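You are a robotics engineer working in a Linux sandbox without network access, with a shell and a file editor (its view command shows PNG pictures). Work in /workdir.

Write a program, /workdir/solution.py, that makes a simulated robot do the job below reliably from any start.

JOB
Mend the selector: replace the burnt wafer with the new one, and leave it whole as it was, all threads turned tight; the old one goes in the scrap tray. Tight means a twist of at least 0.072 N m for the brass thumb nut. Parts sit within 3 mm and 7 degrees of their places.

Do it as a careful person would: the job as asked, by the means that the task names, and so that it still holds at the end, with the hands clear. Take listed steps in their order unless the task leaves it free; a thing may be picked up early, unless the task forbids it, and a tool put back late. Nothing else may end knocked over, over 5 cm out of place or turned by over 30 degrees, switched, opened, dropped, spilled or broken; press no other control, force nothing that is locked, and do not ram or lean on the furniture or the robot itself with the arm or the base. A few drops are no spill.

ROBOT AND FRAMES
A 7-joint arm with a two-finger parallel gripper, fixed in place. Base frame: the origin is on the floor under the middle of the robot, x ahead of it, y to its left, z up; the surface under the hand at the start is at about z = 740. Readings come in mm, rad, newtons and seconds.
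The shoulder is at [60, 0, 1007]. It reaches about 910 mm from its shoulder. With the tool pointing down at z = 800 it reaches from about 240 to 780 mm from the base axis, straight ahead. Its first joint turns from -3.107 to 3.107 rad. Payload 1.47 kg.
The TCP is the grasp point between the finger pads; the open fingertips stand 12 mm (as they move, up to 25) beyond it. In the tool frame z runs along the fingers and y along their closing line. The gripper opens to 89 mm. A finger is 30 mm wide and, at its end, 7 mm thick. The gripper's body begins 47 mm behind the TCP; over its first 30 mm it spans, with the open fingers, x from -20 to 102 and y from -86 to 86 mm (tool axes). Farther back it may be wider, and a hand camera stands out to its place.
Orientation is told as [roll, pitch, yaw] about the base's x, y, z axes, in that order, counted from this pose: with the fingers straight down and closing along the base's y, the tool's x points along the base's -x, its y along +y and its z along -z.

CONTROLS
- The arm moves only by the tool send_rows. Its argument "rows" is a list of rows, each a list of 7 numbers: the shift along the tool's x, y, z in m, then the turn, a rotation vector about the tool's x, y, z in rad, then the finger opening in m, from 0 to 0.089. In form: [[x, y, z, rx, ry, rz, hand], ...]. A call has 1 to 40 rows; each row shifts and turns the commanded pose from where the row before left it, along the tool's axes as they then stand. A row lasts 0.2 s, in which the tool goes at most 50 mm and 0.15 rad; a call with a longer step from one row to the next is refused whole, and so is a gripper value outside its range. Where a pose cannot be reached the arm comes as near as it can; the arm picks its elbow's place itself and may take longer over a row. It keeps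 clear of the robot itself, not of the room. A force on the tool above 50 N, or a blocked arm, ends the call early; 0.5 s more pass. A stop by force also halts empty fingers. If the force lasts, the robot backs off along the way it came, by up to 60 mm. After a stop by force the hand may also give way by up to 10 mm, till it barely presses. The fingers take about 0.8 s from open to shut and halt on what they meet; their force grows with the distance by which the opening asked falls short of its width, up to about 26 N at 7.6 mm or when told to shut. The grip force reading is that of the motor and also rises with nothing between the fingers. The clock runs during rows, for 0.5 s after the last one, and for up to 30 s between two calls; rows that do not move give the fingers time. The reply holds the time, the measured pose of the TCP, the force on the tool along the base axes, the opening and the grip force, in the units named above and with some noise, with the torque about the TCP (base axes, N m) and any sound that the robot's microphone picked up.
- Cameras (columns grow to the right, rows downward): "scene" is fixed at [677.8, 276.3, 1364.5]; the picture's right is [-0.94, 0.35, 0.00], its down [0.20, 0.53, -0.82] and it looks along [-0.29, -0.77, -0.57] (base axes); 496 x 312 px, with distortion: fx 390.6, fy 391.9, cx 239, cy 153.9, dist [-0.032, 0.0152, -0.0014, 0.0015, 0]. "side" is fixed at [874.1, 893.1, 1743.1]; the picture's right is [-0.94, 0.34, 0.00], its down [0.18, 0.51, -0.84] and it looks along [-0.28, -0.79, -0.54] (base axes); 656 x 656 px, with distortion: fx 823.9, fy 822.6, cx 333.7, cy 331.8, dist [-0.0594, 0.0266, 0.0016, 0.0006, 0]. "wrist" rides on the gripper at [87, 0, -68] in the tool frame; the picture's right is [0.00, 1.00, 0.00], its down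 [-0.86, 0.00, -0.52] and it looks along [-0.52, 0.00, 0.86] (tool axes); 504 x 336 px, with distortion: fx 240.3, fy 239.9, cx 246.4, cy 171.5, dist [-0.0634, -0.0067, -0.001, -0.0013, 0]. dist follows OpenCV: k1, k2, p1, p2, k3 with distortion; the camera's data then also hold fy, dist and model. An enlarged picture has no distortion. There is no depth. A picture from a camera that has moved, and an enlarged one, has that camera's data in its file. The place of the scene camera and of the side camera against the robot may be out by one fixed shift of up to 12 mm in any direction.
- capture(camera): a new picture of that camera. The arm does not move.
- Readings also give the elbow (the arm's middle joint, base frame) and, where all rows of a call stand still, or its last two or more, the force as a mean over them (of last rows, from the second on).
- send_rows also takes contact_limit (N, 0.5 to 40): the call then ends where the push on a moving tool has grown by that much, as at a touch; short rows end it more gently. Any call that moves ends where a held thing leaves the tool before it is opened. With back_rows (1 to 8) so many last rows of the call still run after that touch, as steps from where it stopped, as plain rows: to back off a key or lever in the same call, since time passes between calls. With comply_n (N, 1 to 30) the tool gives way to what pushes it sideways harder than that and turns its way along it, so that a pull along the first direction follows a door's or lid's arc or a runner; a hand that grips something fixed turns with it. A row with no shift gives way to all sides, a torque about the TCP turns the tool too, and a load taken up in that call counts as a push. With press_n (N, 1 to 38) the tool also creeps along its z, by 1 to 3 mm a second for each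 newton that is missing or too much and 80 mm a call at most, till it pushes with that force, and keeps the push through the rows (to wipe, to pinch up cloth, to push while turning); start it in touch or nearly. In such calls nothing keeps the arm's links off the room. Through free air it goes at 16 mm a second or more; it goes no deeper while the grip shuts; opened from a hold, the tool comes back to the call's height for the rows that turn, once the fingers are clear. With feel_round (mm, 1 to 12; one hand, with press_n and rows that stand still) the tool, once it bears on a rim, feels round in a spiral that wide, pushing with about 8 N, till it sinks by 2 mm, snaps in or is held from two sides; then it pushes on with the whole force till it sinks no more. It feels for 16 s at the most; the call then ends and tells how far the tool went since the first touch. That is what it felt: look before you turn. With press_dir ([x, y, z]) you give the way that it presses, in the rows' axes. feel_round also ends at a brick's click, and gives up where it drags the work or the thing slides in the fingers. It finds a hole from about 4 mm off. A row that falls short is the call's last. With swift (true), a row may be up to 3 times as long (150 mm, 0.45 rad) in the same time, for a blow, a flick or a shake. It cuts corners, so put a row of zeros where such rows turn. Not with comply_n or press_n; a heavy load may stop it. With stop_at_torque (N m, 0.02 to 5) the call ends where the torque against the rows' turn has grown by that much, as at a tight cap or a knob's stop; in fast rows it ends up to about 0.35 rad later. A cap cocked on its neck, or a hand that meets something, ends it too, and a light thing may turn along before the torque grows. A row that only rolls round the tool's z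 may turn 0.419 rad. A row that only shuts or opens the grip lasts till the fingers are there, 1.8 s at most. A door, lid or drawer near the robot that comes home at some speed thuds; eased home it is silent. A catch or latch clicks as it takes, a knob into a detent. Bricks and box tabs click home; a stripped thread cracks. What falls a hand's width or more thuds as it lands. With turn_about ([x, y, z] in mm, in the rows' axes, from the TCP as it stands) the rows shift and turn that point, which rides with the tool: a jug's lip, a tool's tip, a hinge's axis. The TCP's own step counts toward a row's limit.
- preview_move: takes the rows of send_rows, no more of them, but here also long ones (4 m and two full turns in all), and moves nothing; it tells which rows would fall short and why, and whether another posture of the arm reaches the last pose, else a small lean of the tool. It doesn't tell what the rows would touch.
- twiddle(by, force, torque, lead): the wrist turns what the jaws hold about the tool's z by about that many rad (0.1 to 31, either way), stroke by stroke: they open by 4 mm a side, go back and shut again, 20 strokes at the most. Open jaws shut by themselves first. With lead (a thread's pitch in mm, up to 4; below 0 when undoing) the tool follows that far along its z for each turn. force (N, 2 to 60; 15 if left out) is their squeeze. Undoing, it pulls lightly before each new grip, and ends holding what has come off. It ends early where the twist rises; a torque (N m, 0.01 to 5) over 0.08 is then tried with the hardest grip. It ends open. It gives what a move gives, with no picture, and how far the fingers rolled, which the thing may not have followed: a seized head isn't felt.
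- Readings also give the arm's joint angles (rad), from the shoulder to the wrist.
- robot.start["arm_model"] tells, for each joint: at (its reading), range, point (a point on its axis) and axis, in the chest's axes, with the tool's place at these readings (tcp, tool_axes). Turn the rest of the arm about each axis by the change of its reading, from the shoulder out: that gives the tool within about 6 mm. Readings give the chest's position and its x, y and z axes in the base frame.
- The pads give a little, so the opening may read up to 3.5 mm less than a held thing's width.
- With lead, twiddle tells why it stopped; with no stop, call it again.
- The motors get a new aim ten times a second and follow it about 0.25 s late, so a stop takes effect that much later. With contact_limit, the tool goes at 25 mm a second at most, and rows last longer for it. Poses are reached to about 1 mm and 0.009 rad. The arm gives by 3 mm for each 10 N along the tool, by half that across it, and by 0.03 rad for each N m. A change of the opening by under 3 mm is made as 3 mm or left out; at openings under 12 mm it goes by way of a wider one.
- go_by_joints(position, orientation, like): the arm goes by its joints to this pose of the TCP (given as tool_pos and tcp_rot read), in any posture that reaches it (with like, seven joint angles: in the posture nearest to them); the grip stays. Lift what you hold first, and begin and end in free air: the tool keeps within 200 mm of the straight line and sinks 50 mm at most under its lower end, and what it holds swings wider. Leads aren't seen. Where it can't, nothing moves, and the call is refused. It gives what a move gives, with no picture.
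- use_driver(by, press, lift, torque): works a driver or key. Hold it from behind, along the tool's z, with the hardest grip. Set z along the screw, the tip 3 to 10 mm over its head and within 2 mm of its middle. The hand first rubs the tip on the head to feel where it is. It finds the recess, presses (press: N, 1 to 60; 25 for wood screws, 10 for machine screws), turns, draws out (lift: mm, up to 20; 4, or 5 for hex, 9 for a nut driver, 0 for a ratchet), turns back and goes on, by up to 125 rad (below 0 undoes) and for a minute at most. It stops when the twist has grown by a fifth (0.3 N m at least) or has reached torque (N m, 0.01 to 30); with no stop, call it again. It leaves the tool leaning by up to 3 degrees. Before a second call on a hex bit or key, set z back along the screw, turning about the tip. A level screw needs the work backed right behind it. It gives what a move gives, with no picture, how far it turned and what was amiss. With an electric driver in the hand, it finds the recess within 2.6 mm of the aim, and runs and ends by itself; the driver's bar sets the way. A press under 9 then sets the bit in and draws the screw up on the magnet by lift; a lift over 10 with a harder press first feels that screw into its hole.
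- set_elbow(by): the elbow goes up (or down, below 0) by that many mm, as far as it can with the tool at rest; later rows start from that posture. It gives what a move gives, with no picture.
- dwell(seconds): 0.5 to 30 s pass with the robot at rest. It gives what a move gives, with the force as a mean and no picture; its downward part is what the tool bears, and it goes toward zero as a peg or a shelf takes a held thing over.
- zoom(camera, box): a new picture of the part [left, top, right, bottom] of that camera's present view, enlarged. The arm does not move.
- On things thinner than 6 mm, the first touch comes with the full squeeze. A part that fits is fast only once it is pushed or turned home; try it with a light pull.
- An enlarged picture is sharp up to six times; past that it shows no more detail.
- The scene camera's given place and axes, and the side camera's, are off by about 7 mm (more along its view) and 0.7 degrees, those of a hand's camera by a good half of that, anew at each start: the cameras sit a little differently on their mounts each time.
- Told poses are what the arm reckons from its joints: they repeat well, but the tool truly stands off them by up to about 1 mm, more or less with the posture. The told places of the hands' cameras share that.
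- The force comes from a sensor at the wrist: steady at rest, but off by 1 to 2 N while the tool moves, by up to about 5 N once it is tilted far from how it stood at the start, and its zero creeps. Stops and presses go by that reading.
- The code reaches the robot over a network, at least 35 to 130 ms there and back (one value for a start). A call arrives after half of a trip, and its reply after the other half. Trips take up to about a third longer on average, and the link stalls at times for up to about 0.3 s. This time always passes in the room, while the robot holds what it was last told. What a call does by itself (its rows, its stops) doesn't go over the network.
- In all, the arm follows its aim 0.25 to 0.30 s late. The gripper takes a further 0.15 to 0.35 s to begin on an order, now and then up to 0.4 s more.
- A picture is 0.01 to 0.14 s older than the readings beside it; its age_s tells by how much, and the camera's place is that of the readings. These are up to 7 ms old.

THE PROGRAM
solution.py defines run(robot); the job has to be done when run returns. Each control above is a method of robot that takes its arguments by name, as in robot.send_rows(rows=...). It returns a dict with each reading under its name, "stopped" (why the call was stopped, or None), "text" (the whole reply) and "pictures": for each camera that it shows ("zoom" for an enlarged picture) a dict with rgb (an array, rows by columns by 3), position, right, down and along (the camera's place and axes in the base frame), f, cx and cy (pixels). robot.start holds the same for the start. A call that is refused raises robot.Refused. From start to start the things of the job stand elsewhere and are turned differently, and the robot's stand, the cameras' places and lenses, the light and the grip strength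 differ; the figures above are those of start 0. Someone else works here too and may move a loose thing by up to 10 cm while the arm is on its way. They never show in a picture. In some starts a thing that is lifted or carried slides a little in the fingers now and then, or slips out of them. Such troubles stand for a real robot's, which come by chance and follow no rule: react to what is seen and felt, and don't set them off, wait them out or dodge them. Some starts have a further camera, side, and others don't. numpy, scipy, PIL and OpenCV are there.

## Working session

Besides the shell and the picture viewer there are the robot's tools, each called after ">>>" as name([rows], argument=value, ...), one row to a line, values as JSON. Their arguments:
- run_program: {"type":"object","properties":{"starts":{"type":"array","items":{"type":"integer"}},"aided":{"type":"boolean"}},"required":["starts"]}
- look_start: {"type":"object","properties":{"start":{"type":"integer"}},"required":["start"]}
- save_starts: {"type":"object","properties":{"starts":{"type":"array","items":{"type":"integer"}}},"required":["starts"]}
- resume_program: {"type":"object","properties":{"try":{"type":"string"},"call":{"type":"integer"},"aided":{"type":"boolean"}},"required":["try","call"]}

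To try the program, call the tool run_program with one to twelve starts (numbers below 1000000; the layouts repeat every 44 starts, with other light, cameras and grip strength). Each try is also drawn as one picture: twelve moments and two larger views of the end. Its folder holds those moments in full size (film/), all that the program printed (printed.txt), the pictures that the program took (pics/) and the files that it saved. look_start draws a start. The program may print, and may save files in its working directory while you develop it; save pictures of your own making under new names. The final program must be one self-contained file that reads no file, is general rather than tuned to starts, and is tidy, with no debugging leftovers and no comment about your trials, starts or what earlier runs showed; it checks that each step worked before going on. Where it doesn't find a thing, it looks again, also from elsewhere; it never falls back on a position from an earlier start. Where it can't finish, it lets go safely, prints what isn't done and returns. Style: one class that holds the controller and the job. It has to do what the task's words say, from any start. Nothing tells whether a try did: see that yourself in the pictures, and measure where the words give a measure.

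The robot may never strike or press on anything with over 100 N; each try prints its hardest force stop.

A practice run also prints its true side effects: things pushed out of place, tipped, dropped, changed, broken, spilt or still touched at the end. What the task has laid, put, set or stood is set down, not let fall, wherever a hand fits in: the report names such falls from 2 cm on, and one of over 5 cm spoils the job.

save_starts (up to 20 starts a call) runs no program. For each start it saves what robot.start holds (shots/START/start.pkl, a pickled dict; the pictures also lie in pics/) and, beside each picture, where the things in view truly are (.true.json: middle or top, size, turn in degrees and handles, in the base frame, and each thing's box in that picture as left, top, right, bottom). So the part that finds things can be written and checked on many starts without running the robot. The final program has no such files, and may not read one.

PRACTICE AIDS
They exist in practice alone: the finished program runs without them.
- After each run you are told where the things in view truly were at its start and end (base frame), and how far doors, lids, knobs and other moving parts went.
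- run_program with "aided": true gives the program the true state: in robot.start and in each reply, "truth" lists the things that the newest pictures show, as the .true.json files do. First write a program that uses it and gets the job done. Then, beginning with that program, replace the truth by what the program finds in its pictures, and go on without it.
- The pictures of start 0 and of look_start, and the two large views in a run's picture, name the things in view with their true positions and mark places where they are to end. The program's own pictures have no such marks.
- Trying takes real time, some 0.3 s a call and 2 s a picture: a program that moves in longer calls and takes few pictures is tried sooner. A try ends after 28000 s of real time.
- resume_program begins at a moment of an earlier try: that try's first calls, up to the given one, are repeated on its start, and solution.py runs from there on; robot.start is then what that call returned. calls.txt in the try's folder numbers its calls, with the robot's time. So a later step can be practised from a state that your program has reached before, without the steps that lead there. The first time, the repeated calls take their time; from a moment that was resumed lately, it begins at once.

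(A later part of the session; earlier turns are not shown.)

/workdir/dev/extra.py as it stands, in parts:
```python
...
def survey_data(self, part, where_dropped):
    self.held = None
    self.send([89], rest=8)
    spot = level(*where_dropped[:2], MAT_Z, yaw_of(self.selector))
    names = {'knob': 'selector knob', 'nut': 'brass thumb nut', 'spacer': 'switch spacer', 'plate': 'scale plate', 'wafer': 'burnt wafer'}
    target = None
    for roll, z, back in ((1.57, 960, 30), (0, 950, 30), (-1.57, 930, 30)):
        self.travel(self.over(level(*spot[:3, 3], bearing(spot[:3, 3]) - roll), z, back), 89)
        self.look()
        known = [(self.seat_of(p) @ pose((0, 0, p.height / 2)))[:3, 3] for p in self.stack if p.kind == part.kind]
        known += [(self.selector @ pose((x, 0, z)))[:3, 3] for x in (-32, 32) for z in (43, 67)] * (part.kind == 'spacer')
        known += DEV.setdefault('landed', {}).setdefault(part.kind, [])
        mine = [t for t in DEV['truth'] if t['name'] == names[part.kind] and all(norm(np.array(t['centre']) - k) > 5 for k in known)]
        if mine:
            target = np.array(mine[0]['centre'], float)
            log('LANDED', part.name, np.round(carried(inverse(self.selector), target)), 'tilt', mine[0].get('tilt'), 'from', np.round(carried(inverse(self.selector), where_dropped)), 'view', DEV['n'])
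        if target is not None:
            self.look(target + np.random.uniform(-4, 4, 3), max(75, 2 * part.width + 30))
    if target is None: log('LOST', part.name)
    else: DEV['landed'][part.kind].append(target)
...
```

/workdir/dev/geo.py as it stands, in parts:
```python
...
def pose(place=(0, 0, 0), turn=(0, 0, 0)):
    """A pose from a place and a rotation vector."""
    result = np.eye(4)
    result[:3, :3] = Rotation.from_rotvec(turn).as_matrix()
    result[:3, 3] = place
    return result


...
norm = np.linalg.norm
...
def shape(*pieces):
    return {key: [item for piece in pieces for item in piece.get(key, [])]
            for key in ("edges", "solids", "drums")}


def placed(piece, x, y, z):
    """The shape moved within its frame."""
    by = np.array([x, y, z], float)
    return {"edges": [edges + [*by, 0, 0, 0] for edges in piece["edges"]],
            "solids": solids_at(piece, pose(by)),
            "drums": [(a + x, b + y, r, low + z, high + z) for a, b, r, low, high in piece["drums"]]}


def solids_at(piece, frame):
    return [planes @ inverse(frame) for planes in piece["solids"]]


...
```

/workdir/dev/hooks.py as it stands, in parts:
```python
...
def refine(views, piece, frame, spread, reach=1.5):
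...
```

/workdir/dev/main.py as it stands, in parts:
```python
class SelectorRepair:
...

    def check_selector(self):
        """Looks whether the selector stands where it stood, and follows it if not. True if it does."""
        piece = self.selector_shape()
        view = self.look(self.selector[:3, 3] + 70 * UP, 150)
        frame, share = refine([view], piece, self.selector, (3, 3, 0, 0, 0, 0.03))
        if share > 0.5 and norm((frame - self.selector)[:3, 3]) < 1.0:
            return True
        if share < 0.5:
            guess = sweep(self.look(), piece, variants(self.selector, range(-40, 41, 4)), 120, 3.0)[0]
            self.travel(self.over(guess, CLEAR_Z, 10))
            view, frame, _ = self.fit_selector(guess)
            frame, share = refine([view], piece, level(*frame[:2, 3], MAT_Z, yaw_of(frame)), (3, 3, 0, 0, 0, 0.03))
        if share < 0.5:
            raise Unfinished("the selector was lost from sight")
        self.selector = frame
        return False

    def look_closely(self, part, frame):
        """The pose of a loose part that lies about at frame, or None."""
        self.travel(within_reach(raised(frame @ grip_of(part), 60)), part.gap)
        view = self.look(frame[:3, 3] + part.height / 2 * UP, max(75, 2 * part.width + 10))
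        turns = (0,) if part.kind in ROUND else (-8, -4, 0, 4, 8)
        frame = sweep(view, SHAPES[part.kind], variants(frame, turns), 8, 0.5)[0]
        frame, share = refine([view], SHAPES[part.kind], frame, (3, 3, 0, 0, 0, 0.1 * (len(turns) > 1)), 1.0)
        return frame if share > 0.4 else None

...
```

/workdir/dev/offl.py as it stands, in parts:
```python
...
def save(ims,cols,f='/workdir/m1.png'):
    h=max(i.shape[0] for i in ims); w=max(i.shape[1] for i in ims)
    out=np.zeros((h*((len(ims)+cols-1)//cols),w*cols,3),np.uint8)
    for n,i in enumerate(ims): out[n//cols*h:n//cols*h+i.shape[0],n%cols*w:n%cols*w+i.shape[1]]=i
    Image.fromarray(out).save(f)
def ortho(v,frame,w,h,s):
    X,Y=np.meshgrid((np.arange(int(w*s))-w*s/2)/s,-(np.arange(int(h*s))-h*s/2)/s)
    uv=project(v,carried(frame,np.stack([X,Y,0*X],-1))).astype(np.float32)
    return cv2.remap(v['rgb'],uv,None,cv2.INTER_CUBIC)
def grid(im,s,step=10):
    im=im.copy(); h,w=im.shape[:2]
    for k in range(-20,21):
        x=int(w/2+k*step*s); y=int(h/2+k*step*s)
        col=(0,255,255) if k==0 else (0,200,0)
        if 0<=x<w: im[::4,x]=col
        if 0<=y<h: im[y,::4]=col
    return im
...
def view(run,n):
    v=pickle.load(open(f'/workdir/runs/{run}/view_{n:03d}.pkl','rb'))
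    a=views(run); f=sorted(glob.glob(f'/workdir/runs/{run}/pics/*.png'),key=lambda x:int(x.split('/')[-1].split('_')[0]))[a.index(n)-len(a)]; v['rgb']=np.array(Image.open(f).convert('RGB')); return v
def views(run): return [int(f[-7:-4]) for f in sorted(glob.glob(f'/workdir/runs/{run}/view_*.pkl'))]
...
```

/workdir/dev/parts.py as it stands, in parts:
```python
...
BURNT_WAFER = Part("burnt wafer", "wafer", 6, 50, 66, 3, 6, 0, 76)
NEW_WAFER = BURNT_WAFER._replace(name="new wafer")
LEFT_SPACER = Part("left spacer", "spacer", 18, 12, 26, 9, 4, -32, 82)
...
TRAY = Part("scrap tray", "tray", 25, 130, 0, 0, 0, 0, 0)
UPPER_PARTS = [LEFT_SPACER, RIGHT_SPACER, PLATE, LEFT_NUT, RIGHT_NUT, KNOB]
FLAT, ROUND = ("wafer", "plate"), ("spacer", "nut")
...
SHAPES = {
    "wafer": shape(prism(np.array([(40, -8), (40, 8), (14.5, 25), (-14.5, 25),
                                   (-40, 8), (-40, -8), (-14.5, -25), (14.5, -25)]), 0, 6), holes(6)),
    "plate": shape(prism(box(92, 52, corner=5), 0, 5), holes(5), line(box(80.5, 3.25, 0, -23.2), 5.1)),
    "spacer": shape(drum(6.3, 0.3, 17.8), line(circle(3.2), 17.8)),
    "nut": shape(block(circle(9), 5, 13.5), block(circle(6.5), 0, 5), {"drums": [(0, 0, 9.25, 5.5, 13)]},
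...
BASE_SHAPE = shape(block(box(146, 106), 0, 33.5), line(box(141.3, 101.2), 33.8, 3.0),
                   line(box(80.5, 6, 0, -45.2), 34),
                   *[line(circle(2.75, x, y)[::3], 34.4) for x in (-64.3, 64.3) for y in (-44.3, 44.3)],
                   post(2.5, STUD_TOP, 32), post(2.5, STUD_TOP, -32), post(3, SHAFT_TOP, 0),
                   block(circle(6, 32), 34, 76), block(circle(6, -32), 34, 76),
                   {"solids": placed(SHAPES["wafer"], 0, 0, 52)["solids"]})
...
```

```bash
cd /workdir/dev && rm -f extra.py ../m1.png && cat > t10.py <<'EOF'
from offl import *
PARTS = {p.name: p for p in [NEW_WAFER, BURNT_WAFER, TRAY] + UPPER_PARTS}
ims=[]
res={}
for run in ['022_start101','022_start103','022_start105','022_start107','022_start108','022_start110','022_start111']:
    for n in views(run):
        v=view(run,n)
        if v['where'].startswith('look_closely') and v['stack']==0 and len(ims)<3:
            fr=[f for nm,f in view(run,views(run)[views(run).index(n)-1])['lying'] if nm=='new wafer'][0]
            ims.append(grid(ortho(v,fr@pose((0,0,6)),100,70,4),4))
        if v['where'].startswith('check_selector') and v['stack']>0 and 'remove' in v['where']:
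            stack=([BURNT_WAFER]+UPPER_PARTS)[:v['stack']]; part=stack[-1]
            rest=shape(BASE_SHAPE,*[placed(SHAPES[p.kind],p.x,0,p.z) for p in stack[:-1]])
            seat=v['selector']@pose((part.x,0,part.z))
            v['screens']=v['screens']+solids_at(rest,v['selector'])
            f,q=refine([v],SHAPES[part.kind],seat,(2,2,0,0,0,0.05*(part.kind not in ROUND)),1.0)
            w=view(run,views(run)[views(run).index(n)+1]); q0=-1
            if w['where'].startswith('check_selector'):
                w['screens']=w['screens']+solids_at(rest,w['selector'])
                q0=refine([w],SHAPES[part.kind],seat,(2,2,0,0,0,0.05*(part.kind not in ROUND)),1.0)[1]
            res.setdefault(part.name,[]).append('%.2f/%.1f(%.2f)'%(q,norm((f-seat)[:3,3]),q0))
for k,r in res.items(): print(k,*r)
save(ims,3)
EOF
timeout 200 python3 t10.py; grep -h "lower_onto" ../runs/022_start101/log.txt | grep -v FIT | cut -c1-130 | head -24
```

```text
knob 0.49/0.2(0.07) 0.55/0.2(0.08) 0.55/0.4(0.04) 0.52/0.1(0.06) 0.53/0.3(0.03) 0.55/0.5(0.07) 0.54/0.0(0.04)
right thumb nut 0.65/0.4(0.28) 0.58/0.2(0.32) 0.61/0.2(0.38) 0.61/0.1(0.15) 0.63/0.3(0.37) 0.65/0.3(0.42) 0.57/0.1(0.25)
left thumb nut 0.65/0.5(0.09) 0.65/0.3(0.19) 0.74/0.3(0.17) 0.71/0.6(0.17) 0.73/0.2(0.17) 0.75/0.3(0.06) 0.67/0.5(0.18)
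scale plate 0.88/0.1(0.13) 0.82/0.4(0.14) 0.83/0.4(0.13) 0.91/0.6(0.18) 0.89/0.4(0.14) 0.87/0.1(0.13) 0.84/0.3(0.13)
right spacer 0.63/0.0(0.18) 0.53/0.2(0.29) 0.66/0.1(0.27) 0.57/0.3(0.19) 0.64/0.2(0.26) 0.66/0.2(0.28) 0.52/0.1(0.20)
left spacer 0.69/0.7(0.13) 0.61/0.4(0.08) 0.69/0.1(0.10) 0.65/0.4(0.09) 0.68/0.5(0.13) 0.67/0.1(0.15) 0.59/0.2(0.09)
burnt wafer 0.68/0.4(-1.00) 0.58/0.2(-1.00) 0.72/0.2(-1.00) 0.63/0.6(-1.00) 0.77/0.1(-1.00) 0.72/0.5(-1.00) 0.63/0.5(-1.00)
131 t304 move<travel<lower_onto (0.15 0.49 153.34 | 0.0 0.0 0.1) F0.1,-0.1,-0.3  Mz-0.020 o49.9/28 j7 1.53 
134 t306 move<lower_onto<install (0.08 0.26 145.54 | -0.1 0.0 0.1) F-0.1,-0.2,-0.5  Mz0.000 o49.9/28 j7 1.53 
135 t312 move<lower_onto<install (-0.07 0.40 96.04 | 0.0 0.0 0.1) F-0.1,-0.9,2.7  Mz0.000 o49.9/28 j7 1.52 
136 t314 press<lower_onto<install (-0.07 0.54 95.94 | 0.3 0.0 0.1) F0.0,-2.0,8.3 m7.1 Mz0.010 o49.9/27 j7 1.52 
137 t315 move<press<lower_onto (-0.06 -0.03 95.94 | 0.5 0.0 0.0) F-0.1,0.6,3.2 m3.2 Mz-0.010 o49.9/28 j7 1.52 
138 t316 move<press<lower_onto (-0.07 0.40 95.94 | 0.4 0.0 0.1) F0.0,-0.7,2.5 m2.7 Mz-0.010 o49.9/28 j7 1.52 
139 t317 move<press<lower_onto (0.22 -0.03 95.94 | 0.3 0.0 0.1) F-0.2,-0.2,2.1 m1.9 Mz-0.010 o49.9/28 j7 1.52 
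147 t329 move<travel<lower_onto (-32.66 -0.78 154.85 | 0.1 0.0 0.0) F0.1,-0.2,-0.4  Mz0.010 o11.9/28 j7 1.57 
150 t331 move<lower_onto<install (-31.82 -0.08 148.84 | 0.2 0.0 0.0) F-0.3,-0.0,-0.2  Mz0.010 o11.9/28 j7 1.57 
151 t335 move<lower_onto<install (-32.03 0.13 110.74 | 0.1 0.0 0.0) F-0.5,-1.3,2.8  Mz0.010 o11.9/28 j7 1.57 
159 t347 move<travel<lower_onto (30.83 0.29 155.54 | 0.0 0.0 0.0) F-0.1,-0.2,-0.5  Mz0.000 o11.9/28 j7 1.48 
162 t349 move<lower_onto<install (32.18 0.23 149.64 | 0.1 0.0 0.0) F-0.3,-0.1,-0.3  Mz0.000 o11.9/28 j7 1.47 
163 t351 move<lower_onto<install (31.54 0.01 142.74 | 0.0 0.0 0.0) F-0.3,-0.0,-0.4  Mz0.000 o11.9/28 j7 1.47 row 9: the force on t
164 t355 press<lower_onto<install (31.40 0.29 111.04 | 0.2 -0.1 0.0) F-0.5,-5.4,9.4 m3.7 Mz0.000 o11.9/28 j7 1.47 
165 t356 move<press<lower_onto (31.47 0.22 111.04 | 0.2 0.0 0.1) F-0.8,-1.3,4.1 m4.0 Mz0.000 o11.9/28 j7 1.47 
166 t357 move<press<lower_onto (31.40 0.29 111.04 | 0.1 0.0 0.0) F-0.1,-0.6,2.4 m2.2 Mz0.000 o11.9/28 j7 1.47 
174 t370 move<travel<lower_onto (0.78 -0.32 154.05 | -0.1 0.1 0.0) F-0.1,-0.3,-0.9  Mz-0.010 o51.9/28 j7 1.51 
177 t372 move<lower_onto<install (0.64 -0.17 147.24 | 0.0 0.1 0.0) F-0.1,-0.4,-0.5  Mz0.010 o51.9/28 j7 1.51 
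178 t376 move<lower_onto<install (0.43 -0.24 121.94 | 0.1 0.1 0.1) F-0.8,-0.1,2.6  Mz-0.010 o51.9/28 j7 1.51 
179 t378 press<lower_onto<install (0.43 0.18 121.94 | 0.2 0.1 0.1) F-0.8,-3.0,8.6 m7.2 Mz0.000 o51.9/27 j7 1.51 
180 t379 move<press<lower_onto (0.43 -0.10 121.94 | 0.4 0.1 0.1) F-0.7,-0.4,3.8 m3.8 Mz-0.010 o51.9/27 j7 1.51 
181 t380 move<press<lower_onto (0.43 0.04 121.94 | 0.2 0.1 0.1) F-0.2,-0.5,2.3 m2.2 Mz0.000 o51.9/28 j7 1.51 
189 t392 move<travel<lower_onto (-31.53 0.07 156.05 | 0.0 -0.1 0.1) F0.0,-0.1,-0.4  Mz0.000 o18.8/28 j7 1.56 
192 t393 move<lower_onto<install (-31.46 -0.01 148.75 | 0.0 -0.1 0.1) F-0.1,-0.2,-0.1  Mz0.010 o18.8/27 j7 1.56 
```

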